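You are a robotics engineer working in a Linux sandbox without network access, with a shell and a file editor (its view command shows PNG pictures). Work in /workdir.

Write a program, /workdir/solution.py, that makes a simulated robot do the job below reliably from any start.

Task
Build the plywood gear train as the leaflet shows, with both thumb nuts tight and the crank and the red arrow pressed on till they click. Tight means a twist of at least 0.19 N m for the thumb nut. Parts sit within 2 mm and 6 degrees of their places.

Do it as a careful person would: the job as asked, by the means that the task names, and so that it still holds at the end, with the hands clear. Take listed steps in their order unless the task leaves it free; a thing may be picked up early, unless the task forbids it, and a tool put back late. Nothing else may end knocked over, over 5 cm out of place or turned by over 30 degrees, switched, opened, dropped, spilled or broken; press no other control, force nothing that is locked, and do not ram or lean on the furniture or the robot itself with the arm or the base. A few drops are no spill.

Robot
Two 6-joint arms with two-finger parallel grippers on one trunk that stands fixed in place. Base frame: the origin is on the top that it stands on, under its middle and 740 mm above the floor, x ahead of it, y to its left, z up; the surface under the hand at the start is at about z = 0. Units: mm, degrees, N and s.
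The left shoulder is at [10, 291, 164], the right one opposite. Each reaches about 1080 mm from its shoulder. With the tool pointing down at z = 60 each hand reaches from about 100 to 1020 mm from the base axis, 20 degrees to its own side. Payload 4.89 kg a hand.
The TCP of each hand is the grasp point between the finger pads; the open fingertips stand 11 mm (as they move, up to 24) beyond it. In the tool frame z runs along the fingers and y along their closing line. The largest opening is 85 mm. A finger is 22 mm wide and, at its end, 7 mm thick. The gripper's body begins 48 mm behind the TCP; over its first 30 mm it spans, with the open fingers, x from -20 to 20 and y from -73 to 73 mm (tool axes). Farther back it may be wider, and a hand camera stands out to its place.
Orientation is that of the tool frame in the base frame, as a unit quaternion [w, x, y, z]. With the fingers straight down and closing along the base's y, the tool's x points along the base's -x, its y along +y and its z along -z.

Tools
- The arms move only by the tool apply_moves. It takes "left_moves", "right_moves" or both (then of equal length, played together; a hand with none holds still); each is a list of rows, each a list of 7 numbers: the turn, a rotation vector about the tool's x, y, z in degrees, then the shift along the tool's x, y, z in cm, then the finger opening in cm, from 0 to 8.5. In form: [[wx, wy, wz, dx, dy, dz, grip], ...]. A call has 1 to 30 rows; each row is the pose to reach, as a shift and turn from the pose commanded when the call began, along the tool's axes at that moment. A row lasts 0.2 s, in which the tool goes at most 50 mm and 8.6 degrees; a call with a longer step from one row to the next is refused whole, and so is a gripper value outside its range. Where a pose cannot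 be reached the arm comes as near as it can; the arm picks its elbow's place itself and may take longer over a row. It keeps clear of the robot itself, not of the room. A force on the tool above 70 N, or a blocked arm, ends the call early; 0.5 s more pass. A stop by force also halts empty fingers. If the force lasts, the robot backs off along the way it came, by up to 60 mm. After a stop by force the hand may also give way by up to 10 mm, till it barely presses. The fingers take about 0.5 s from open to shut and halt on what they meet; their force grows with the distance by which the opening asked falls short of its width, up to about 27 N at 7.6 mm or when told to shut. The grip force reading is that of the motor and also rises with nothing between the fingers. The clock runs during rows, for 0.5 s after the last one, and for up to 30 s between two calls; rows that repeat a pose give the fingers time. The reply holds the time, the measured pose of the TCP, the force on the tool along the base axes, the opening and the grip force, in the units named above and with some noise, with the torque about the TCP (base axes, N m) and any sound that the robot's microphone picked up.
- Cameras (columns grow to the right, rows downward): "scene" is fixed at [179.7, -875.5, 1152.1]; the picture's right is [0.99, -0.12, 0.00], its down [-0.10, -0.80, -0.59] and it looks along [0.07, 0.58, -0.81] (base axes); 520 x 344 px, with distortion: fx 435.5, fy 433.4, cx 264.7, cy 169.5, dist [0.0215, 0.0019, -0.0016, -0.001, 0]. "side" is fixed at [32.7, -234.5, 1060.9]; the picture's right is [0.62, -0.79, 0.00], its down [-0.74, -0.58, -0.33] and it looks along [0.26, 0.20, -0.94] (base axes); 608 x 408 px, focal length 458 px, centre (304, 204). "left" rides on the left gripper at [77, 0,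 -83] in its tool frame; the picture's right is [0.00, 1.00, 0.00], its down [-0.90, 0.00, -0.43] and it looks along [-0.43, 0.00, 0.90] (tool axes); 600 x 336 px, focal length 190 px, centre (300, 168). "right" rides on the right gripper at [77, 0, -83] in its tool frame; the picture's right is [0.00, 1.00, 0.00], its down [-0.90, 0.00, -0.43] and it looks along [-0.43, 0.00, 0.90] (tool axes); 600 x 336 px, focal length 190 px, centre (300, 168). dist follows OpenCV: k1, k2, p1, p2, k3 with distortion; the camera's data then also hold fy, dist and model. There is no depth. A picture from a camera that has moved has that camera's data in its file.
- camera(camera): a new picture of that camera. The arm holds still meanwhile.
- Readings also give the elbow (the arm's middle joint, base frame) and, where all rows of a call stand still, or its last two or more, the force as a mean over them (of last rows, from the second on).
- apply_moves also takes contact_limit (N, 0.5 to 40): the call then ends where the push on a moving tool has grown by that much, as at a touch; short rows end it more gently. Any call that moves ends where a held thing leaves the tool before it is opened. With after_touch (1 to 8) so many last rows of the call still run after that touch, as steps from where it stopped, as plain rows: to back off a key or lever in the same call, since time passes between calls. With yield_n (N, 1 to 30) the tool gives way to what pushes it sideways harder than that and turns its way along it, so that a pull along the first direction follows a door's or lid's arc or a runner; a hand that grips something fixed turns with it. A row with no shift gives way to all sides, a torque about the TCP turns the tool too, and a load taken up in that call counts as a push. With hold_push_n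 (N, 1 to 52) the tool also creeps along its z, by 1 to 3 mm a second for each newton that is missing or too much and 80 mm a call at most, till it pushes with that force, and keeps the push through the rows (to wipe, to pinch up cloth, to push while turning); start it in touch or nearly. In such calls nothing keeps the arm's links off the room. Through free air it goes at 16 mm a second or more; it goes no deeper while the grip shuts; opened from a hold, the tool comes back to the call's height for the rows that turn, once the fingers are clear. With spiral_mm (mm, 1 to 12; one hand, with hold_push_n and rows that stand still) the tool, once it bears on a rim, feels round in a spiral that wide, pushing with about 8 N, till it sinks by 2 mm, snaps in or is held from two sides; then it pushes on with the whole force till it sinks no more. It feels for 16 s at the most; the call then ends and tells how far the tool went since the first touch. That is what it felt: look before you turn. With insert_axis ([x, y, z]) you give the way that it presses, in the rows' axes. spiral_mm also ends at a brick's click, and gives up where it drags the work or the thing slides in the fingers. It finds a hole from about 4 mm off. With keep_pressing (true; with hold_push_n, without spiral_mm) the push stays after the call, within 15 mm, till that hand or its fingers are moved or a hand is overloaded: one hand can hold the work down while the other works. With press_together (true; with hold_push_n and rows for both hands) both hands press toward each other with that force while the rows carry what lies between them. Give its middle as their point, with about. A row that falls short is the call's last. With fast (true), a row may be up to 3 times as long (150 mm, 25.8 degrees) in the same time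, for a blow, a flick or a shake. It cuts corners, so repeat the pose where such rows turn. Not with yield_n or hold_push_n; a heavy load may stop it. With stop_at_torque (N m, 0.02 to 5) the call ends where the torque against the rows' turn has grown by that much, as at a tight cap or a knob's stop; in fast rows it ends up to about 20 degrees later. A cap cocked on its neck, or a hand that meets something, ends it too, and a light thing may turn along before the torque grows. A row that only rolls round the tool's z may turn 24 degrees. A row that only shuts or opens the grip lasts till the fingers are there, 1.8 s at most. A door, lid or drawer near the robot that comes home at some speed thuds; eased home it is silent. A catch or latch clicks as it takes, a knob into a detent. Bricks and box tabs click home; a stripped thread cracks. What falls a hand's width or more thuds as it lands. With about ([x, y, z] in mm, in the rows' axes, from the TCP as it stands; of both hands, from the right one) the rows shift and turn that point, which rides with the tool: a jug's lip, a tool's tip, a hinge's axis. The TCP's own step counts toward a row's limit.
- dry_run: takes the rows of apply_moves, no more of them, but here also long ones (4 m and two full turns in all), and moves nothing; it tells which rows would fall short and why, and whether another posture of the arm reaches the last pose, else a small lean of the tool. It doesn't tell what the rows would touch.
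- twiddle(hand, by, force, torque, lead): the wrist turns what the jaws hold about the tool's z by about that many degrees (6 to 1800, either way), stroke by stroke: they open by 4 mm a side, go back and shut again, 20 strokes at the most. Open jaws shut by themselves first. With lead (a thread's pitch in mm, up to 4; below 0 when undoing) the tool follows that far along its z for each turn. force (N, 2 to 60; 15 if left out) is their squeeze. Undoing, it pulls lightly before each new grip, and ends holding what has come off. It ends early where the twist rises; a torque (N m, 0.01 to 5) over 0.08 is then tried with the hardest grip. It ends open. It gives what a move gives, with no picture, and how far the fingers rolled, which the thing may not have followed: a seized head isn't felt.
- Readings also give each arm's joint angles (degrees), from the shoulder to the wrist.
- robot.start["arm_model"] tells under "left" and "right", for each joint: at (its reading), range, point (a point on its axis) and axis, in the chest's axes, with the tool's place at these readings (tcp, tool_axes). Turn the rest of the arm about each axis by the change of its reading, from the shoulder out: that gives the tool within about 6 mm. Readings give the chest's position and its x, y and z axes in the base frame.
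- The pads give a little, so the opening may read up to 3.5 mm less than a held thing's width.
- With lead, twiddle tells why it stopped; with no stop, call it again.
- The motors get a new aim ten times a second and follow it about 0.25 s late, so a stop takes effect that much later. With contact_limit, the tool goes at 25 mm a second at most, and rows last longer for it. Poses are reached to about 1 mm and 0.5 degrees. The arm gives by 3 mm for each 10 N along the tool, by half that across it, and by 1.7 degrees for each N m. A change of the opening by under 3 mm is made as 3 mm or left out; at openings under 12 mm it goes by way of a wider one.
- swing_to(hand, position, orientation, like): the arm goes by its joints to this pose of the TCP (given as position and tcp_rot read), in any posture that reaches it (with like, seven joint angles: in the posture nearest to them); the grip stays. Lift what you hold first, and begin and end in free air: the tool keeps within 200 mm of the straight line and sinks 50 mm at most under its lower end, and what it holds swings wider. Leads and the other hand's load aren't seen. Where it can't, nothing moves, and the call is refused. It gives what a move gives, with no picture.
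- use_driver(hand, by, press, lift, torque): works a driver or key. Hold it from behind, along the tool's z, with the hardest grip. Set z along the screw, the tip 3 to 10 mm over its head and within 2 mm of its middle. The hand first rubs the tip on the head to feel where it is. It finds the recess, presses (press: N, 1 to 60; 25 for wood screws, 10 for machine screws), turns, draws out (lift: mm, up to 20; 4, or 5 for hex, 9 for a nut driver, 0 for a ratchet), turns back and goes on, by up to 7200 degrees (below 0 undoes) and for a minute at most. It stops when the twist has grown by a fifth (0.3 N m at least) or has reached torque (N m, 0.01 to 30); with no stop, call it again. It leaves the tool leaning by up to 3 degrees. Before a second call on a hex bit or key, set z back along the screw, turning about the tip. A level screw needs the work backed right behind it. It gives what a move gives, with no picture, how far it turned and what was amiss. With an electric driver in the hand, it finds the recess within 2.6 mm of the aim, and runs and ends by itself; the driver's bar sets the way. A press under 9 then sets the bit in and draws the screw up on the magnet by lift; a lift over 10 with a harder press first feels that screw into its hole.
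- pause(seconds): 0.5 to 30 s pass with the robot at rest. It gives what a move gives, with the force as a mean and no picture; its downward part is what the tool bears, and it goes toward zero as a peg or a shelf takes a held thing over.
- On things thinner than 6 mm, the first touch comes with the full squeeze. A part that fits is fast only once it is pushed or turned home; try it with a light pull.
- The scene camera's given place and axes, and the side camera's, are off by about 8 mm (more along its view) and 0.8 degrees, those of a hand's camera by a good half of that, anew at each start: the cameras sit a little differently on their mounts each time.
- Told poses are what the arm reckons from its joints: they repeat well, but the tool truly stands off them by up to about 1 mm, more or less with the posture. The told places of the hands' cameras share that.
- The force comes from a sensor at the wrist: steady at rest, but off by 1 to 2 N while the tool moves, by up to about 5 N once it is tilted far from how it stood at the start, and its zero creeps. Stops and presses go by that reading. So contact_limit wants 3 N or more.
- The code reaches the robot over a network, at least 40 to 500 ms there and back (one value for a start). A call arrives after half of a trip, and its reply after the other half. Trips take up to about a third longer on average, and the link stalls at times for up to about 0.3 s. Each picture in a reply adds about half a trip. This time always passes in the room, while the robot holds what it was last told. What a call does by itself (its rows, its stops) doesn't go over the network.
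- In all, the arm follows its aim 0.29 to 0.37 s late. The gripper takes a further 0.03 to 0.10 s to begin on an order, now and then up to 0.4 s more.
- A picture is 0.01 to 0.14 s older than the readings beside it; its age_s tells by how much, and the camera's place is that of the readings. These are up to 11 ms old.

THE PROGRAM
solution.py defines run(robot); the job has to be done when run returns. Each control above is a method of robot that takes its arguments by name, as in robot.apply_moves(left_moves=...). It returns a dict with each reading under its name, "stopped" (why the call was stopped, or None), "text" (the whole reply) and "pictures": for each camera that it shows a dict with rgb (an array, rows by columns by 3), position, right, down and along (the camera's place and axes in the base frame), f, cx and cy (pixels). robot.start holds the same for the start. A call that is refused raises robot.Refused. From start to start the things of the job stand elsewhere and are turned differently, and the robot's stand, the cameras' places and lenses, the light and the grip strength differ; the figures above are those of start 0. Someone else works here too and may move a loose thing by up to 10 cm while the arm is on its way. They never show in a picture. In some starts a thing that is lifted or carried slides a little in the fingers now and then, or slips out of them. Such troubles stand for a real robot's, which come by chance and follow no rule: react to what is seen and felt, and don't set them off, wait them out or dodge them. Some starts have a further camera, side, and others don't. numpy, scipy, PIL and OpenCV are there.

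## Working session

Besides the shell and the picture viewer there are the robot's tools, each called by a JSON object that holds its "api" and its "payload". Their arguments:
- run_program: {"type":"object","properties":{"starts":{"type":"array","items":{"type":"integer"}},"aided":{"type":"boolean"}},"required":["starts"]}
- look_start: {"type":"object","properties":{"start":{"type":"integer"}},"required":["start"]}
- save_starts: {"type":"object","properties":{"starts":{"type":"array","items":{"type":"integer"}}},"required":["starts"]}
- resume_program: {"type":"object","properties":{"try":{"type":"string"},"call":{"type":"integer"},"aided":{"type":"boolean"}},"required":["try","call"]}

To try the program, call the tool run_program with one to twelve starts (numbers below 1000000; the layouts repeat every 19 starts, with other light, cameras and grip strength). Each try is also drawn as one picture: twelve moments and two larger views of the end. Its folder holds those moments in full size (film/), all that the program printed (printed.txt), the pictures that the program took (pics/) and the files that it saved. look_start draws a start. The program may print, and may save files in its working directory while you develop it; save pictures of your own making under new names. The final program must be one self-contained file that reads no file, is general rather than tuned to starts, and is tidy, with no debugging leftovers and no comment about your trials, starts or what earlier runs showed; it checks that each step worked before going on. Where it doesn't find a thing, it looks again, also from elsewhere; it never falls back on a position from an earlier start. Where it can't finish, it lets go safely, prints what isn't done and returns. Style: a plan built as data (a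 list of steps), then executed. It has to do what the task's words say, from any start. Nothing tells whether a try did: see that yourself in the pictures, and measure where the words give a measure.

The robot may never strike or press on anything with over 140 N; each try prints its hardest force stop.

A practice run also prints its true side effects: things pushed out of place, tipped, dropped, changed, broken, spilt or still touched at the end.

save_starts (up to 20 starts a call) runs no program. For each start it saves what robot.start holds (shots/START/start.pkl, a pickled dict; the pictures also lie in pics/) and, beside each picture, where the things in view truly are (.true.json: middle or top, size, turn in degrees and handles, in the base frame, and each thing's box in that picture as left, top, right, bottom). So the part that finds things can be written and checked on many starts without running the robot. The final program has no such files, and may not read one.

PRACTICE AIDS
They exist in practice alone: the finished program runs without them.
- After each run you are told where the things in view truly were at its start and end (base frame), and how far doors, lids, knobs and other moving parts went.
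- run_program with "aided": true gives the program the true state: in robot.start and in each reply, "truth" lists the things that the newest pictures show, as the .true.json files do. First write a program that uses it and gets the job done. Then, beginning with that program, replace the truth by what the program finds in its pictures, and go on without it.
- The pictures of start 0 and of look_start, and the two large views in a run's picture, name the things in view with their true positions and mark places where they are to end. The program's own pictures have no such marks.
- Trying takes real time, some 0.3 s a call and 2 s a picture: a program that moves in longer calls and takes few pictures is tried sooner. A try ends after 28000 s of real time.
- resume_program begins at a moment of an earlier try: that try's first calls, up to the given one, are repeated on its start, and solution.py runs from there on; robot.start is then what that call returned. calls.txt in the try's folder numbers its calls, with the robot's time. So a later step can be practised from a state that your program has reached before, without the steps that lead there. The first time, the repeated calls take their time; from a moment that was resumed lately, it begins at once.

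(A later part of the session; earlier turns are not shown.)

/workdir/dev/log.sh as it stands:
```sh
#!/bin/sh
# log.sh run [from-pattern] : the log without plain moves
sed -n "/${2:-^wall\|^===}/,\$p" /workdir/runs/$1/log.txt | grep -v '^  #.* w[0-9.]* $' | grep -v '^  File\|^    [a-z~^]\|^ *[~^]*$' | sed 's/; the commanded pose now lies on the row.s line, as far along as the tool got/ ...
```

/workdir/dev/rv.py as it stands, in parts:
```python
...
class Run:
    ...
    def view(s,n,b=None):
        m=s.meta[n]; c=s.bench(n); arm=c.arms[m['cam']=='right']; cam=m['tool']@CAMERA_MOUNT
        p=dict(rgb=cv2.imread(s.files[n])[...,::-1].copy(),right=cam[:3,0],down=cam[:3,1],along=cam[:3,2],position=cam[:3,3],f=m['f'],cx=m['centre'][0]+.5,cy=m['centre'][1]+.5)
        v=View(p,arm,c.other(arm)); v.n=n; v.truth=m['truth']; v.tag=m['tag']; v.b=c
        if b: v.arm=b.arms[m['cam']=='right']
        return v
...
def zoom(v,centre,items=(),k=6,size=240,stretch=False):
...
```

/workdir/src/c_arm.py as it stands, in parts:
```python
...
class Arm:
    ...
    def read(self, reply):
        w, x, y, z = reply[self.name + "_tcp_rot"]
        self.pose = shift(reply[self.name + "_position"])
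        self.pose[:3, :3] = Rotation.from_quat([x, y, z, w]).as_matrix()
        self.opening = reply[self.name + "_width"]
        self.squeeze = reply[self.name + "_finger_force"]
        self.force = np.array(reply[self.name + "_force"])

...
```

```bash
cd /workdir && sh dev/log.sh 029_start97 'step 10' 330 | head -60
```

```text
=== step 10 the thumb nut tight on the second post call 384 clock 0
 spot 387 0.83 thumb nut c[ 230.88 -100.56    6.  ] yaw -169.5 tilt 0.0 ~err[-1.1  0.4 -0. ] yaw -169 tilt 0
 round 4 thumb nut c[ 230.89 -100.89    6.  ] yaw -168.2 tilt 0.0 ~err[-1.1  0.1 -0. ] yaw -169 tilt 0
   sups walk_round [0.44, 0.23] 
 move right direct lean 0/0 worth 1.93 width 25 open 41 daring 0 goal [118.86  36.11  62.  ] tilt 0
  #401 dry_run every row is in reach
   felt False miss [-0.6  0.4 -0.4] 
   sups seize [0.67, 0.51] 
 load 407 sup 0.42 d [-0.1  0.4  0.4] [ 0.1 -3.5 -0.2] thumb nut c[118.62  34.97 113.92] yaw -79.3 tilt 3.6 ~err[-0.4 -1.  -0.1] yaw -79 tilt 0
 base sup 0.58 d [ 0.18 -0.62] 0.00 err[-0.4 -0.6 -0. ] yaw 176 tilt 0
   felt False miss [-0.2  0.2 -0. ] h 81.0
 load 410 sup 0.4 d [-0.1  0.  -0. ] [-0.  -0.1  0.1] thumb nut c[118.85  35.67  86.98] yaw -79.4 tilt 0.2 ~err[-0.2 -1.3 -0. ] yaw -79 tilt 4
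 base sup 0.57 d [ 0.3  -0.23] -0.01 err[-0.1 -0.9 -0. ] yaw 176 tilt 0
  #411 982s  r7 contact=8.0 p[115.3  36.6  97.7] F[-0.8 -0.3 -0.7] T[-0.07  0.06 -0.01] w25.2 stopped in row 6 (right hand): TOUCH
   felt True miss [0.3 0.5 9.7] h 71.5
  #412 987s  r3 hold_pu=8 spiral_=4 insert_=[-0.06 -0.    1.  ] p[115.   34.9  93.5] F[-0.7  1.3  2.1] T[-0.11 -0.07 -0.02] w25.2 the right tool went since the first touch: [0.1, -1.1, -0.1] | stopped in row 3 (right hand): it sank and bears again, or is held from two sides
  #413 989s  r3 contact=8.0 p[115.   35.   93.5] F[-0.1  0.   1.5] T[-0.1  -0.01 -0.02] w25.2 stopped in row 3 (right hand): TOUCH
   felt True miss [0.  0.1 5.5] h 67.3
 base sup 0.54 d [ 0.08 -0.33] 0.25 err[-1.  -1.2 -0. ] yaw 176 tilt 0
 onpin 416 5.9 thumb nut c[119.67  34.46  73.92] yaw -79.4 tilt 0.1 ~err[-0.3 -0.5 -0.1] yaw -79 tilt 0
   sups find_on_pin [0.3, 0.35, 0.33, 0.3] 
 base sup 0.61 d [-0.3   0.13] 0.09 err[-1.3 -1.1 -0. ] yaw 176 tilt 0
 onpin 423 5.1 thumb nut c[119.3   34.33  73.13] yaw -79.3 tilt 0.0 ~err[-0.7 -0.7 -0.9] yaw -79 tilt 0
   sups find_on_pin [0.6, 0.6, 0.6, 0.6] 
   felt False miss [ 0.3  0.5 -0.1] 
  #425 1086s twiddle r0 hand=right by=1440.0 torque=0.27 lead=1.0 p[119.1  34.2  90.9] F[-0.2  0.3 -0.7] T[-0.05  0.    0.  ] w38.5 fingers rolled: 1210.0 | strokes: 7
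  #426 1148s twiddle r0 hand=right by=783.91 torque=0.27 lead=1.0 p[118.8  32.   89. ] F[-0.6  0.1  0.1] T[-0.03 -0.06  0.01] w38.5 fingers rolled: 784.0 | strokes: 6
  #427 1174s twiddle r0 hand=right by=360.0 torque=0.27 lead=1.0 p[119.   31.6  88.4] F[-0.3  0.3 -0.6] T[-0.03 -0.02 -0.01] w38.5 fingers rolled: 174.0 | strokes: 4 | stopped: the twist at the wrist rose to the torque asked for
 base sup 0.68 d [-0.22 -2.03] 0.70 err[-0.5 -1.1  0. ] yaw 177 tilt 0
 onpin 429 -0.2 thumb nut c[118.89  31.02  67.79] yaw -78.6 tilt 0.1 ~err[-0.1 -1.  -0.2] yaw -94 tilt 0
   sups find_on_pin [0.4, 0.4, 0.14, 0.1] 
 done None local [-0.12 -0.02 -0.21] spin 0.5 thumb nut c[118.89  31.02  67.79] yaw -78.6 tilt 0.1 ~err[-0.1 -1.  -0.2] yaw -94 tilt 0
=== step 11 the arrow pressed on the output gear call 430 clock 1177.3
 base sup 0.66 d [0.26 0.32] -0.07 err[-0.2 -0.8 -0. ] yaw 177 tilt 0
 shaft 441 output gear c[167.07  28.71  65.26] yaw 177.3 tilt 0.2 ~err[-0.9 -0.3  0.3] yaw -2 tilt 0
   sups   [0.28, 0.18, 0.16, 0.18, 0.22, 0.19, 0.15, 0.16, 0.19]
 spot 446 0.82 arrow c[ 223.59 -407.24    6.  ] yaw -89.4 tilt 0.0 ~err[-0.4  0.8  0. ] yaw -89 tilt 0
 move right direct lean 30/30 worth 0.28 width 22 open 30 daring 0 goal [166.97  28.78  79.8 ] tilt 0
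  #451 dry_run every row is in reach
   felt False miss [0.  0.3 0.1] 
   sups seize [0.55, 0.52] 
 load 457 sup 0.36 d [0.7 0.4 0. ] [ 0.  -0.   0.4] arrow c[166.97  40.03 114.89] yaw 177.1 tilt 0.3 ~err[-1.   0.  -0.1] yaw 177 tilt 0
 base sup 0.57 d [-0.6   0.18] 0.14 err[-0.8 -0.6  0. ] yaw 177 tilt 0
   felt False miss [-0.2  0.1 -0. ] h 97.8
 load 460 sup 0.44 d [-0. -0.  0.] [ 0.   0.  -0.1] arrow c[166.75  39.94 103.79] yaw 177.2 tilt 0.2 ~err[-0.3 -0.1  0.8] yaw 177 tilt 1
 base sup 0.55 d [0.38 0.08] -0.02 err[-0.5 -0.5  0. ] yaw 177 tilt 0
  #461 1248s  r8 contact=8.0 p[170.7  26.5 110.6] F[-1.   0.4 -0.3] T[-0.06  0.02  0.07] w21.5 heard: snap | stopped in row 8 (right hand): TOUCH
   felt True miss [0.4 0.4 5.6] h 80.6
   felt False miss [0.2 0.3 0.1] h 81.0
 base sup 0.54 d [-0.1   0.26] 0.02 err[-0.6 -0.3  0. ] yaw 177 tilt 0
 onpin 465 0.3 arrow c[167.21  40.31  86.07] yaw 178.8 tilt 0.0 ~err[-0.8  0.3  0.1] yaw 178 tilt 0
   sups find_on_pin [0.46, 0.45, 0.45, 0.44] 
 base sup 0.66 d [ 0.35 -0.54] -0.12 err[-0.2 -0.8  0. ] yaw 177 tilt 0
 point 477 False arrow c[167.78  39.89  86.07] yaw 177.7 tilt 0.0 ~err[-0.2 -0.1  0.1] yaw 178 tilt 0 base yaw 176.8
 done None local [-0.17 -0.18  0.27] spin 0.9 arrow c[167.78  39.89  86.07] yaw 177.7 tilt 0.0 ~err[-0.2 -0.1  0.1] yaw 178 tilt 0
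=== step 12 the crank pressed on the drive pinion call 477 clock 1279.9
 base sup 0.61 d [0.71 0.64] 0.04 err[ 0.5 -0.2  0. ] yaw 177 tilt 0
 shaft 486 drive pinion c[295.33  22.25  55.99] yaw 177.1 tilt 0.1 ~err[ 0.3 -0.8 -0. ] yaw -2 tilt 0
   sups   [0.3, 0.19, 0.21, 0.23, 0.19]
 spot 490 0.58 crank c[ 239.46 -209.75   26.75] yaw -133.1 tilt 0.0 ~err[-0.5  0.2 -0.2] yaw -133 tilt 0
```

```bash
cd /workdir && sh dev/log.sh 028_start132 'DROP' 220 | head -30; echo; sh dev/log.sh 028_start124 'step 12' 220 | head -90
```

```text
DROP the double gear on the second axle 30 at 163
TROUBLE #166 the double gear slipped out of the fingers
the double gear on the second axle: the double gear slipped out of the fingers
 spot 171 0.00 double gear c[257.3  -96.59  20.  ] yaw -113.2 tilt 0.3
 spot 174 0.15 double gear c[257.3  -96.59  20.  ] yaw -113.2 tilt 0.3
 spot 177 0.00 double gear c[257.3  -96.59  20.  ] yaw -113.2 tilt 0.3
 spot 180 0.00 double gear c[257.3  -96.59  20.  ] yaw -113.2 tilt 0.3
TROUBLE #180 the double gear is no longer where it was
the double gear on the second axle: the double gear is no longer where it was
 stock [('base', [288.0, -57.0, 37.0]), ('leaflet', [627.0, -38.0, 131.0]), ('gear board', [320.0, 240.0, 8.0]), ('bridge board', [337.0, -356.0, 15.0]), ('bridge plate', [399.0, -352.0, 28.0]), ('output gear', [368.0, 1
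 spot 231 0.00 double gear c[287.79 -56.57   7.5 ] yaw 67.0 tilt 0.0
 spot 235 1.06 double gear c[364.32 250.12  23.5 ] yaw 103.0 tilt 0.0
 move left direct lean 0/0 worth 2.24 width 34 open 50 daring 0 goal [279.48 -76.18  21.8 ] tilt 0
  #240 dry_run every row is in reach
   felt False miss [-0.1 -0.5  0.2] 
   sups seize [0.67, 0.68] 
 load 246 sup 0.71 d [ 0.2 -0.2 -0.1] [-0.  -0.4  0. ] double gear c[279.21 -75.74 115.37] yaw 66.9 tilt 0.7
 base sup 0.59 d [-0.11 -0.42] -0.03 base c[287.69 -56.99  37.  ] yaw 67.0 tilt 0.0
   felt False miss [-0.1  0.4  0.6] h 69.6
 load 249 sup 0.69 d [-0. -0. -0.] [ 0. -0.  0.] double gear c[279.35 -76.44  77.09] yaw 66.8 tilt 0.3
 base sup 0.59 d [-0.02 -0.21] -0.03 base c[287.67 -57.21  37.  ] yaw 67.0 tilt 0.0
  #250 564s  l18 contact=8.0 p[279.2 -76.5  52.2] F[-0.1  0.9  0. ] T[-0.12  0.    0.  ] w33.8 stopped in row 18 (left hand): TOUCH
   felt True miss [0.1 1.1 5.8] h 21.6
   felt False miss [0.1 0.5 0.1] h 22.0
 base sup 0.51 d [0.46 2.26] 0.00 base c[288.13 -54.95  37.  ] yaw 67.0 tilt 0.0
 onpin 254 1.8 double gear c[279.79 -74.92  31.06] yaw 66.8 tilt 0.1
   sups find_on_pin [0.69, 0.69, 0.66, 0.14, 0.1, 0.12, 0.12, 0.14, 0.1] 
 done None local [-0.34 -0.14  1.76] spin -0.1 double gear c[279.79 -74.92  31.06] yaw 66.8 tilt 0.1
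=== step 4 the double gear on the third axle call 255 clock 571.1
 stock [('base', [288.0, -55.0, 37.0]), ('leaflet', [627.0, -38.0, 131.0]), ('gear board', [320.0, 240.0, 8.0]), ('bridge board', [337.0, -356.0, 15.0]), ('bridge plate', [399.0, -353.0, 28.0]), ('output gear', [368.0, 1

=== step 12 the crank pressed on the drive pinion call 795 clock 1747.8
 base sup 0.61 d [-0.57 -0.12] 0.04 err[-0.1  0.2 -0. ] yaw 34 tilt 0
 shaft 804 drive pinion c[241.24  33.24  55.1 ] yaw -145.0 tilt 0.1 ~err[-0.8 -0.8 -0.9] yaw 34 tilt 0
   sups   [0.21, 0.14, 0.17, 0.16, 0.14]
 spot 808 0.60 crank c[ 300.26 -307.22   26.75] yaw -59.2 tilt 0.0 ~err[ 0.3  0.8 -0.3] yaw -59 tilt 0
 move right direct lean 0/0 worth 1.44 width 22 open 38 daring 0 goal [241.05  33.2   79.8 ] tilt 0
  #813 dry_run every row is in reach
   felt False miss [0.3 0.3 0.9] 
   sups seize [0.52, 0.47] 
 load 819 sup 0.57 d [ 0.3 -0.3  0.1] [-0.   0.2  0.8] crank c[246.96  23.41 118.89] yaw 34.1 tilt 0.1 ~err[-0.   0.4 -0.1] yaw 34 tilt 0
 base sup 0.64 d [0.59 0.1 ] -0.01 err[0.4 0.3 0. ] yaw 34 tilt 0
   felt False miss [-0.2 -0.4 -0.4] h 97.3
 load 822 sup 0.59 d [-0.   0.   0.1] [-0.   0.1  0. ] crank c[247.99  23.57 108.13] yaw 34.5 tilt 0.2 ~err[-1.   0.6 -0.9] yaw 35 tilt 0
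 base sup 0.65 d [-0.17  0.26] 0.00 err[ 0.3  0.5 -0. ] yaw 34 tilt 0
DROP the crank pressed on the drive pinion 0 at 822
TROUBLE #825 the crank slipped out of the fingers
the crank pressed on the drive pinion: the crank slipped out of the fingers
 base sup 0.53 d [ 0.17 -0.27] -0.10 err[ 0.4  0.3 -0. ] yaw 34 tilt 0
 shaft 837 drive pinion c[241.76  33.43  55.1 ] yaw -145.4 tilt 0.1 ~err[-0.2  0.4 -0.9] yaw 35 tilt 0
   sups   [0.04, 0.04, 0.03, 0.04, 0.04]
 base sup 0.53 d [-0.29 -0.11] 0.15 err[ 0.2  0.2 -0. ] yaw 34 tilt 0
 onpin 846 None crank c[248.01  23.48  20.  ] yaw 34.5 tilt 0.3 ~err[ -1.    1.5 -76. ] yaw 35 tilt 11
   sups find_on_pin [0.17, 0.19, 0.23, 0.23] 
 spot 849 0.39 crank c[250.02  19.29  88.6 ] yaw 35.6 tilt 0.0 ~err[ 1.  -2.7 -7.4] yaw 35 tilt 11
 spot 852 0.31 crank c[278.55 -30.05  10.75] yaw -142.3 tilt 0.0 ~err[ 29.5 -52.  -85.3] yaw 35 tilt 11
 spot 856 0.27 crank c[278.55 -30.05  10.75] yaw -142.3 tilt 0.0 ~err[ 29.5 -52.  -85.3] yaw 35 tilt 11
 spot 859 0.20 crank c[278.55 -30.05  10.75] yaw -142.3 tilt 0.0 ~err[ 29.5 -52.  -85.3] yaw 35 tilt 11
 spot 862 0.16 crank c[278.55 -30.05  10.75] yaw -142.3 tilt 0.0 ~err[ 29.5 -52.  -85.3] yaw 35 tilt 11
 spot 865 0.15 crank c[278.55 -30.05  10.75] yaw -142.3 tilt 0.0 ~err[ 29.5 -52.  -85.3] yaw 35 tilt 11
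TROUBLE #865 the crank is no longer where it was
the crank pressed on the drive pinion: the crank is no longer where it was
 base sup 0.53 d [0.49 0.08] -0.15 err[ 0.6  0.2 -0. ] yaw 34 tilt 0
 shaft 876 drive pinion c[241.96  33.39  55.1 ] yaw -145.4 tilt 0.1 ~err[-0.   0.4 -0.9] yaw 35 tilt 0
   sups   [0.05, 0.04, 0.04, 0.04, 0.05]
 stock [('base', [295.0, 69.0, 37.0]), ('leaflet', [592.0, 98.0, 131.0]), ('bridge board', [330.0, -271.0, 14.0]), ('gear board', [341.0, 338.0, 8.0])]
 spot 928 0.08 crank c[301.11  59.72  10.75] yaw 34.2 tilt 0.0 ~err[ 52.1  37.7 -85.3] yaw 35 tilt 11
TROUBLE #928 no crank is to be seen
the crank pressed on the drive pinion: no crank is to be seen
 base sup 0.62 d [-0.6  -0.04] 0.09 err[ 0.1  0.2 -0. ] yaw 34 tilt 0
 shaft 937 drive pinion c[241.42  33.27  55.1 ] yaw -145.3 tilt 0.1 ~err[-0.6  0.3 -0.9] yaw 84 tilt 0
   sups   [0.08, 0.08, 0.09, 0.08, 0.09]
 stock [('base', [294.0, 69.0, 37.0]), ('leaflet', [592.0, 98.0, 131.0]), ('bridge board', [330.0, -271.0, 14.0]), ('gear board', [341.0, 338.0, 8.0])]
 spot 988 0.13 crank c[300.52  59.69  10.75] yaw 34.3 tilt 0.0 ~err[ 48.5  19.7 -85.3] yaw 115 tilt 9
TROUBLE #988 no crank is to be seen
the crank pressed on the drive pinion: no crank is to be seen
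 base sup 0.55 d [-0.05 -0.04] -0.01 err[ 0.   0.2 -0. ] yaw 34 tilt 0
 shaft 998 drive pinion c[241.36  33.23  55.1 ] yaw -145.3 tilt 0.1 ~err[-0.6  0.2 -0.9] yaw 115 tilt 0
   sups   [0.06, 0.05, 0.05, 0.06, 0.08]
 stock [('base', [294.0, 69.0, 37.0]), ('leaflet', [592.0, 98.0, 131.0]), ('bridge board', [330.0, -271.0, 14.0]), ('gear board', [341.0, 338.0, 8.0])]
 spot 1049 0.14 crank c[300.47  59.65  10.75] yaw 34.2 tilt 0.0 ~err[ 47.5  20.7 -85.3] yaw 115 tilt 8
TROUBLE #1049 no crank is to be seen
the crank pressed on the drive pinion: no crank is to be seen
 base sup 0.60 d [ 0.21 -0.02] -0.00 err[ 0.2  0.1 -0. ] yaw 34 tilt 0
 shaft 1059 drive pinion c[241.57  33.21  55.1 ] yaw -145.3 tilt 0.1 ~err[-0.4  0.2 -0.9] yaw 115 tilt 0
   sups   [0.05, 0.06, 0.05, 0.06, 0.05]
 stock [('base', [294.0, 69.0, 37.0]), ('leaflet', [592.0, 98.0, 131.0]), ('bridge board', [330.0, -271.0, 14.0]), ('gear board', [341.0, 338.0, 8.0])]
 spot 1110 0.11 crank c[300.68  59.63  10.75] yaw 34.2 tilt 0.0 ~err[ 47.7  20.6 -85.2] yaw 115 tilt 8
TROUBLE #1110 no crank is to be seen
the crank pressed on the drive pinion: no crank is to be seen
 base sup 0.58 d [0.09 0.09] -0.01 err[ 0.3  0.2 -0. ] yaw 34 tilt 0
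 shaft 1119 drive pinion c[241.65  33.31  55.1 ] yaw -145.3 tilt 0.1 ~err[-0.4  0.3 -0.9] yaw 115 tilt 0
   sups   [0.05, 0.06, 0.05, 0.06, 0.05]
 stock [('base', [294.0, 69.0, 37.0]), ('leaflet', [592.0, 98.0, 131.0]), ('bridge board', [330.0, -271.0, 14.0]), ('gear board', [341.0, 338.0, 8.0])]
 spot 1170 0.07 crank c[300.76  59.71  10.75] yaw 34.2 tilt 0.0 ~err[ 47.8  20.7 -85.3] yaw 115 tilt 8
TROUBLE #1170 no crank is to be seen
the crank pressed on the drive pinion: no crank is to be seen
 base sup 0.56 d [-0.16  0.01] 0.02 err[0.1 0.2 0. ] yaw 34 tilt 0
 shaft 1180 drive pinion c[241.5   33.31  55.1 ] yaw -145.3 tilt 0.1 ~err[-0.5  0.3 -0.9] yaw 115 tilt 0
   sups   [0.06, 0.05, 0.06, 0.06, 0.06]
 stock [('base', [294.0, 69.0, 37.0]), ('leaflet', [592.0, 98.0, 131.0]), ('bridge board', [330.0, -271.0, 14.0]), ('gear board', [341.0, 338.0, 8.0])]
 spot 1231 0.09 crank c[300.61  59.73  10.75] yaw 34.3 tilt 0.0 ~err[ 47.6  20.7 -85.2] yaw 115 tilt 8
TROUBLE #1231 no crank is to be seen
the crank pressed on the drive pinion: no crank is to be seen
Stopped, because the crank pressed on the drive pinion went wrong 8 times. Not done: the crank pressed on the drive pinion.
END clock 2627.8 cpu 398 MB 368
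```

View /workdir/runs/028_start132/film.png

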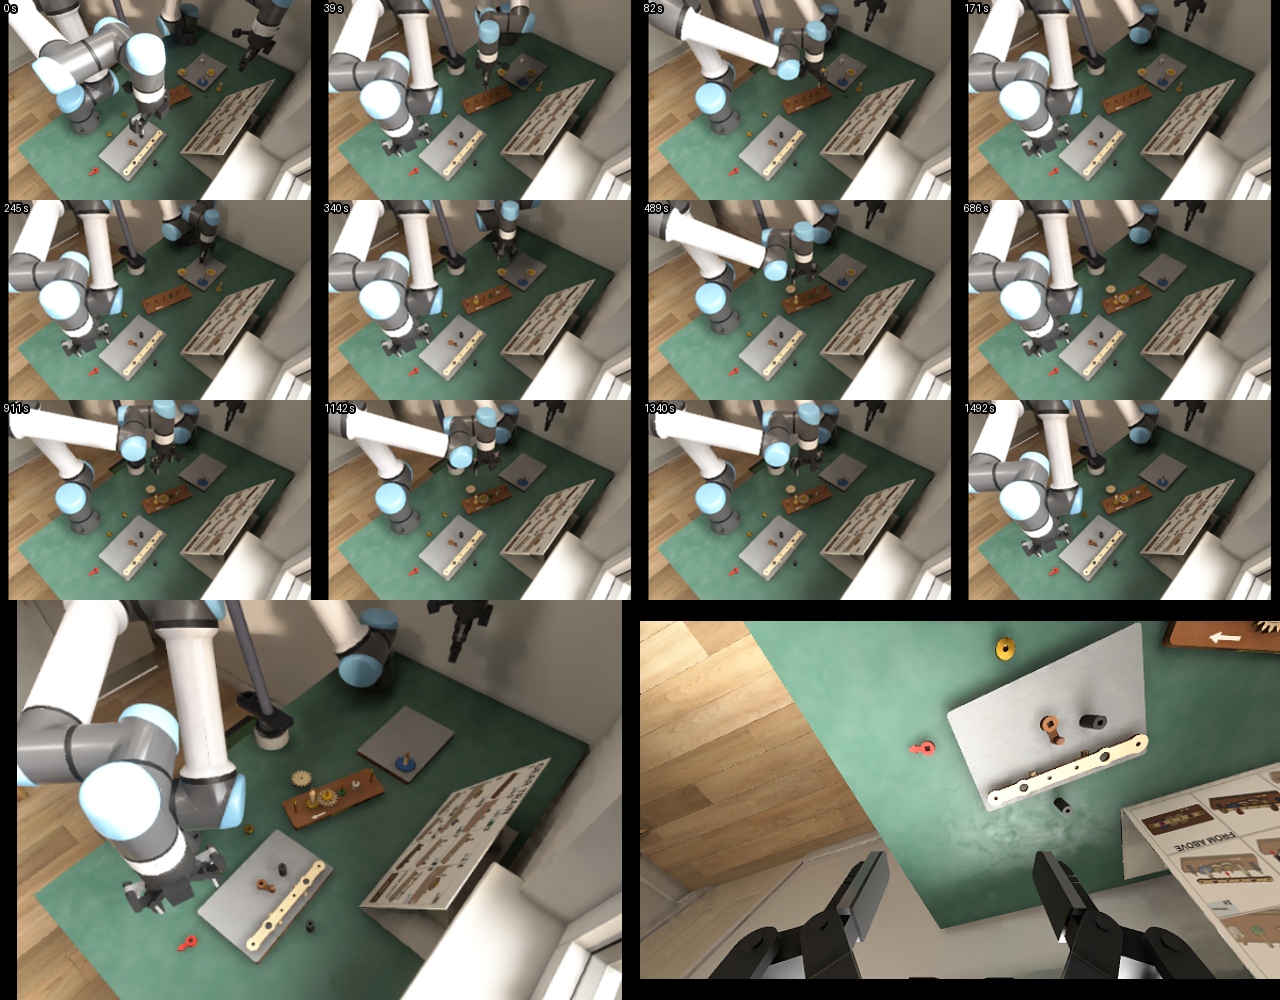

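```bash
cd /workdir && export OMP_NUM_THREADS=1 OPENBLAS_NUM_THREADS=1 && cat > dev/v4.py <<'E'
exec(open('/workdir/dev/rv.py').read())
R=Run('028_start132'); a=[R.view(n).rgb[...,::-1] for n in(171,174,177,180)]
R2=Run('028_start124'); ns=[n for n in R2.meta if 825<n<866]; print(ns)
z=[zoom(R2.view(n),(245,28,90),k=2.5,size=240) for n in ns[:10]]
cv2.imwrite('/workdir/v/f1.png',np.vstack([np.hstack(a[:2]),np.hstack(a[2:]),np.hstack(z[:5]),np.hstack(z[5:10])]))
E
python dev/v4.py; sed -n 1,317p src/b_shapes.py
```

```text
[830, 833, 837, 840, 843, 846, 849, 852, 856, 859, 862, 865]


# ----------------------------------------------------------------------------
# The kit. A part's frame lies on its underside, on its axis; the base's x runs
# away from the end that its white arrow points to.
# ----------------------------------------------------------------------------

PLATE_TOP = 20.0
WASHER_TOP = 21.8
BRIDGE_SEAT = 56.0
NUT_SEAT = 62.0
SHOULDER = 79.8
SQUARE_TOP = 90.8
BOARD_TOP = 16.0
CRADLE_TOP = 25.0
AXLES = (-63.9, -21.3, 21.3, 63.9)
AXLE_TOPS = (46.0, 62.0, 62.0, 58.5)
POSTS = (-111.9, 111.9)
POST_TOP = 74.0
PAINTS = {      # log(red / green) and log(blue / green) of a pale and a deep shade, and the spread round them
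    "red": ((0.62, -0.1), (1.3, -0.2), 0.22), "blue": ((-0.3, 0.3), (-0.6, 0.6), 0.2),
    "yellow": ((0.08, -0.7), (0.27, -1.3), 0.22), "brass": ((-0.03, -0.47), (0.22, -1.1), 0.23),
    "green": ((-0.38, -0.33), (-0.55, -0.5), 0.12), "brown": ((0.28, -0.25), (0.42, -0.48), 0.11),
    "wood": ((0.01, -0.15), (0.16, -0.32), 0.1), "black": ((-0.04, -0.02), (0.03, 0), 0.15),
    "white": ((0, 0), (0.05, -0.08), 0.1), "grey": ((0, 0), (0.01, -0.01), 0.09),
    "paper": ((0.02, -0.04), (0.2, -0.3), 0.14), "mat": ((-0.18, -0.08), (-0.31, -0.14), 0.09),
}


def circle(radius, x=0.0, y=0.0, corners=24):
    angle = np.arange(corners) * 2 * np.pi / corners
    return np.column_stack([x + radius * np.cos(angle), y + radius * np.sin(angle)])


def oblong(hx, hy, corner=0.0):
    return np.array([(sx * (hx - corner), sy * (hy - corner)) + corner * toward(start + a)[:2]
                     for sx, sy, start in ((1, 1, 0), (-1, 1, 90), (-1, -1, 180), (1, -1, 270))
                     for a in ((0, 30, 60, 90) if corner else (0,))])


def cog(teeth, flank, phase):
    """A wheel's outline; the flank lists (radius, half width) from a tooth's root to its tip."""
    tooth = [(r, -w) for r, w in flank] + flank[::-1]
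    return np.array([r * toward(phase + k * 360 / teeth + math.degrees(math.asin(w / r)))[:2]
                     for k in range(teeth) for r, w in tooth])


SMALL_WHEEL = cog(10, [(11.4, 2.2), (15.0, 2.2), (17.5, 0.65)], 0)
BIG_WHEEL = cog(18, [(23.3, 2.65), (27.0, 2.15), (29.45, 0.68)], 10)


def cosines(eyes, points, normals):
    """How squarely each eye looks at each point's face."""
    squares = (eyes ** 2).sum(1)[:, None] - 2 * eyes @ points.T + (points ** 2).sum(1)
    return (eyes @ normals.T - (points * normals).sum(1)) / np.sqrt(squares + 1e-6)


class Shape:
    """What a camera can see of a thing: sharp edges, round walls, painted spots, and its bulk."""

    def __init__(self, spacing=2.0):
        self.spacing = spacing
        self.edges = np.zeros((0, 13))
        self.walls = np.zeros((0, 5))
        self.spots = {}
        self.solids = []

    def line(self, a, b, face, other):
        """An edge, seen where one of the two faces that meet at it is."""
        a, b = np.asarray(a, float), np.asarray(b, float)
        count = max(1, round(norm(b - a) / self.spacing))
        rows = [np.r_[a + (b - a) * (k + 0.5) / count, unit(b - a), face, other, norm(b - a) / count]
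                for k in range(count)]
        self.edges = np.vstack([self.edges, rows])

    def rim(self, outline, z, face=Z, walled=False, closed=True):
        corners = np.column_stack([outline, np.full(len(outline), z)])
        for a, b in zip(corners, np.roll(corners, -1, 0) if closed else corners[1:]):
            self.line(a, b, face, np.cross(unit(b - a), Z) if walled else face)

    def wall(self, radius, z0, z1, x=0.0, y=0.0):
        """A round wall, whose outline depends on the eye."""
        count = max(2, round((z1 - z0) / self.spacing))
        rows = [(x, y, z0 + (z1 - z0) * (k + 0.5) / count, radius, (z1 - z0) / count) for k in range(count)]
        self.walls = np.vstack([self.walls, rows])

    def paint(self, colour, points, normals, area):
        rows = np.column_stack([points, np.broadcast_to(normals, np.shape(points)),
                                np.full(len(points), area / len(points))])
        self.spots[colour] = np.vstack([self.spots.get(colour, np.zeros((0, 7))), rows])

    def paint_ring(self, colour, inner, outer, z, face=Z, y=0.0):
        k = np.arange(24)
        radius = np.sqrt(inner ** 2 + (outer ** 2 - inner ** 2) * (k + 0.5) / len(k))
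        points = np.column_stack([radius * np.cos(2.4 * k), y + radius * np.sin(2.4 * k), np.full(len(k), z)])
        self.paint(colour, points, face, np.pi * (outer ** 2 - inner ** 2))

    def paint_wall(self, colour, radius, z0, z1, y=0.0):
        k = np.arange(24)
        normals = np.column_stack([np.cos(2.4 * k), np.sin(2.4 * k), np.zeros(len(k))])
        points = normals * radius + np.outer(z0 + (z1 - z0) * (k + 0.5) / len(k), Z) + y * Y
        self.paint(colour, points, normals, 2 * np.pi * radius * (z1 - z0))

    def paint_patch(self, colour, xs, ys, z, face=Z):
        points = [(x, y, z) for x in np.linspace(*xs) for y in np.linspace(*ys)]
        self.paint(colour, np.array(points), face, (xs[1] - xs[0]) * (ys[1] - ys[0]))

    def drum(self, colour, radius, height, hole):
        self.wall(radius, 0, height)
        self.paint_wall(colour, radius, 0, height)
        self.solids.append(cylinder(radius, 0, height))
        for z, face in ((0, -Z), (height, Z)):
            self.rim(circle(radius), z, face, walled=True)
            self.rim(hole, z, face)
            self.paint_ring(colour, norm(hole[0]), radius, z, face)

    def wheel(self, colour, outline, z0, covered=3.5):
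        radii = np.hypot(*outline.T)
        self.solids.append(cylinder(radii.max(), z0, z0 + 6))
        for z, face, inner in ((z0, -Z, 3.5), (z0 + 6, Z, covered)):
            self.rim(outline, z, face)
            self.paint_ring(colour, inner, radii.min() + 1.5, z, face)

    def shaft(self, shoulder, foot):
        top = shoulder + 11
        self.wall(7, foot, shoulder - 1.4)
        self.paint_wall("wood", 7, foot, shoulder)
        self.rim(circle(7, corners=16), shoulder - 1.4, walled=True)
        self.rim(oblong(3.1, 3.95), top)
        for sx, sy in itertools.product((-1, 1), repeat=2):
            self.line((4 * sx, 3.95 * sy, shoulder), (4 * sx, 3.95 * sy, top - 1), sx * X, sy * Y)
        self.solids += [cylinder(7, foot, shoulder - 1), box(-4, 4, -4, 4, shoulder - 1, top - 0.5)]

    def outline(self, eyes, step=1):
        """For each eye in the shape's frame: edge points, their directions and their seen lengths."""
        edges = self.edges[::step]
        points, along = (np.broadcast_to(edges[:, k:k + 3], (len(eyes), len(edges), 3)) for k in (0, 3))
        facing = np.maximum(*(cosines(eyes, edges[:, :3], edges[:, k:k + 3]) for k in (6, 9)))
        parts = [(points, along, (facing > 0.12) * edges[:, 12] * step)]
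        offset = eyes[:, None, :2] - self.walls[:, :2]
        radius, far = self.walls[:, 3], np.linalg.norm(offset, axis=2) + 1e-6
        for side in (-1, 1):
            angle = np.arctan2(offset[..., 1], offset[..., 0]) + side * np.arccos(np.minimum(1, radius / far))
            points = self.walls[:, :3] + radius[:, None] * np.stack([np.cos(angle), np.sin(angle), 0 * angle], 2)
            parts.append((points, np.broadcast_to(Z, points.shape), (far > 2 * radius) * self.walls[:, 4]))
        return [np.concatenate(column, 1) for column in zip(*parts)]

    def hull(self):
        """Points on the outside of the bulk."""
        points = []
        for solid in self.solids:
            hx, hy, hz = solid.half
            ring = circle(hx, corners=16) if solid.round else [
                (x, y) for x in np.linspace(-hx, hx, 2 + int(hx / 6)) for y in (-hy, hy)]
            levels = np.linspace(-hz, hz, 2 + int(hz / 8))
            points.append(apply(solid.pose, [(x, y, z) for x, y in ring for z in levels]))
        return np.vstack(points)


def ring_shape(colour, radius, height):
    shape = Shape()
    shape.drum(colour, radius, height, circle(3.55, corners=10))
    return shape


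def nut_shape():
    """A disc that stands on a collar."""
    shape = Shape()
    shape.wall(12.6, 3.2, 11.3)
    shape.paint_wall("brass", 12.6, 2.5, 12)
    collar = np.column_stack([circle(7.2, corners=24), np.zeros(24)])
    for (a, b), z in itertools.product(zip(collar, np.roll(collar, -1, 0)), (0, 2.7)):
        shape.line(a + z * Z, b + z * Z, unit(a + b), unit(a + b))
    for z, edge, face in ((0, 3.2, -Z), (12, 11.3, Z)):
        shape.rim(circle(12.6), edge, face, walled=True)
        shape.rim(circle(3.7, corners=10), z, face)
        shape.paint_ring("brass", 3.7, 12.6, z, face)
    shape.solids += [cylinder(12.6, 2.5, 12), cylinder(7.2, 0, 2.5)]
    return shape


def shaft_gear_shape(colour, outline, shoulder):
    shape = Shape(2.5)
    shape.wheel(colour, outline, 0, covered=7.5)
    shape.rim(circle(3.2, corners=10), 0, -Z)
    shape.shaft(shoulder, 6)
    return shape


def square_shape():
    """The end of a shaft, from its shoulder up."""
    shape = Shape(1.2)
    shape.shaft(0, -8)
    return shape


def double_gear_shape():
    shape = Shape(3.0)
    shape.wheel("wood", BIG_WHEEL, 0, covered=17)
    shape.wheel("yellow", SMALL_WHEEL, 9)
    shape.spots["yellow"] = shape.spots["yellow"][shape.spots["yellow"][:, 5] > 0]
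    shape.rim(circle(3.1, corners=10), 0, -Z)
    shape.rim(circle(3.1, corners=10), 15)
    return shape


def pointer_shape(colour, outline):
    """A hub with a square hole and a flat arm that points along -y."""
    shape = Shape()
    shape.drum(colour, 11, 12, oblong(4, 4))
    shape.edges = shape.edges[(shape.edges[:, 2] > 0) | (shape.edges[:, 1] > outline[0][1] + 0.5)]
    for z, face in ((0, -Z), (6, Z)):
        shape.rim(np.array(outline, float), z, face, walled=True, closed=False)
        shape.paint_patch(colour, (-3, 3, 2), (-27, -12, 5), z, face)
    return shape


def arrow_shape():
    shape = pointer_shape("red", [(-4, -10.2), (-4, -20), (-8, -20), (0, -33.2), (8, -20), (4, -20), (4, -10.2)])
    shape.solids += [box(-4, 4, -29, -10, 0, 6), box(-7, 7, -23, -20, 0, 6), box(-1, 1, -33, -29, 0, 6)]
    return shape


def crank_shape():
    shape = pointer_shape("brown", [(-6, -9.2), (-6, -24.6), (-7, -28), (-5, -33), (0, -35),
                                    (5, -33), (7, -28), (6, -24.6), (6, -9.2)])
    shape.wall(6, 6, 21, y=-28)
    shape.rim(circle(6, y=-28, corners=14), 21, walled=True)
    shape.paint_ring("brown", 0, 6, 22, y=-28)
    shape.paint_wall("brown", 6, 6, 22, y=-28)
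    shape.solids += [box(-6, 6, -34, -10, 0, 6), cylinder(6, 6, 21.5, y=-28)]
    return shape


def bridge_shape():
    shape = Shape(3.5)
    bosses = (POSTS[0], AXLES[0], AXLES[3], POSTS[1])
    side = [POSTS[0] * X + 14 * toward(a) for a in np.linspace(180, 308, 9)]
    for x in bosses[1:3]:
        side += [x * X + 14 * toward(a) for a in np.linspace(232, 308, 6)]
    side += [POSTS[1] * X + 14 * toward(a) for a in np.linspace(232, 360, 9)[:-1]]
    outline = np.vstack([side, -np.array(side)])[:, :2]
    for z, face in ((0, -Z), (6, Z)):
        shape.rim(outline, z, face)
        shape.paint_patch("wood", (-120, 120, 17), (-9, 9, 2), z, face)
        for x in AXLES + POSTS:
            shape.rim(circle(7.3 if x in bosses[1:3] else 3.2, x, corners=10), z, face)
    shape.solids += [box(-126, 126, -11, 11, 0, 6)] + [cylinder(14, 0, 6, x) for x in bosses]
    return shape


def base_shape():
    shape = Shape(4.0)
    shape.rim(oblong(133, 45, 8), PLATE_TOP)
    shape.solids.append(box(-133, 133, -45, 45, 0, PLATE_TOP))
    shape.paint_patch("brown", (-126, 126, 12), (-24, 38, 4), PLATE_TOP)
    shape.paint_patch("white", (-78, -46, 5), (-36, -34, 2), PLATE_TOP)
    shape.spacing = 2.5
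    shape.rim(np.array([(-85.3, -35), (-71.3, -41.5), (-71.3, -37.5), (-43.8, -37.5),
                        (-43.8, -32.5), (-71.3, -32.5), (-71.3, -28.5)]), PLATE_TOP)
    for x in AXLES:
        shape.rim(circle(6.95, x, corners=16), WASHER_TOP)
    shape.spacing = 4.0
    for x, top in zip(AXLES + POSTS, AXLE_TOPS + (POST_TOP, POST_TOP)):
        shape.wall(2.9, WASHER_TOP + 2, top - 2, x)
        shape.solids.append(cylinder(3, PLATE_TOP, top, x))
    return shape


def board_shape(hx, hy, cradle=False):
    shape = Shape(8.0)
    shape.rim(oblong(hx, hy, 6), BOARD_TOP)
    shape.paint_patch("grey", (8 - hx, hx - 8, 8), (8 - hy, hy - 8, 6), BOARD_TOP)
    shape.solids.append(box(-hx, hx, -hy, hy, 0, BOARD_TOP))
    if cradle:
        shape.solids += [box(x - 4, x + 4, 45, 79, BOARD_TOP, CRADLE_TOP + 4) for x in (-39, 39)]
    return shape


def leaflet_shape():
    """The sheet leans back along y from its lower edge, on a stand."""
    shape = Shape(10.0)
    lean = shift(0, 0, 5) @ turn([60.2, 0, 0])
    corners = apply(lean, [(-210, 0, 0), (210, 0, 0), (210, 297, 0), (-210, 297, 0)])
    for a, b in zip(corners, np.roll(corners, -1, 0)):
        shape.line(a, b, lean[:3, 2], lean[:3, 2])
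    spots = [(x, y, 0) for x in np.linspace(-200, 200, 12) for y in (8, 30, 100)]
    shape.paint("paper", apply(lean, spots), Z, 400 * 50)
    around = [(x, -10, 0) for x in np.linspace(-200, 200, 12)]
    around += [(x, y, 0) for x in (-250, -235, -220, 220, 235, 250) for y in (5, 15)]
    shape.paint("mat", np.array(around), Z, 400 * 50)
    shape.solids += [box(-210, 210, 0, 297, -4, 0).moved(lean), box(-150, 150, 70, 193, 0, 130)]
    return shape


@dataclass(eq=False)
class Handle:
    """A place to take a thing by: the fingers close on the z axis of its frame."""
    width: float
    zone: tuple                             # the heights at which the pads may bear
    closings: range = range(0, 360, 15)     # the headings along which they may close
    frame: np.ndarray = field(default_factory=lambda: np.eye(4))


def faces(z0, z1, radius, x=0.0, y=0.0):
    """A handle across two flat faces."""
    return Handle(z1 - z0, (-radius, radius), range(90, 360, 180), shift(x, y, (z0 + z1) / 2) @ turn(90 * X))


def ring_handles(radius, height):
    return Handle(2 * radius, (0, height)), faces(0, height, radius - 1)


SMALL_RIM = Handle(33.7, (0, 6), range(18, 360, 36))
BIG_RIM = (Handle(58.2, (0, 6), range(0, 360, 20)), *(faces(0, 6, 4, *23 * toward(a)[:2]) for a in range(0, 360, 45)))
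```

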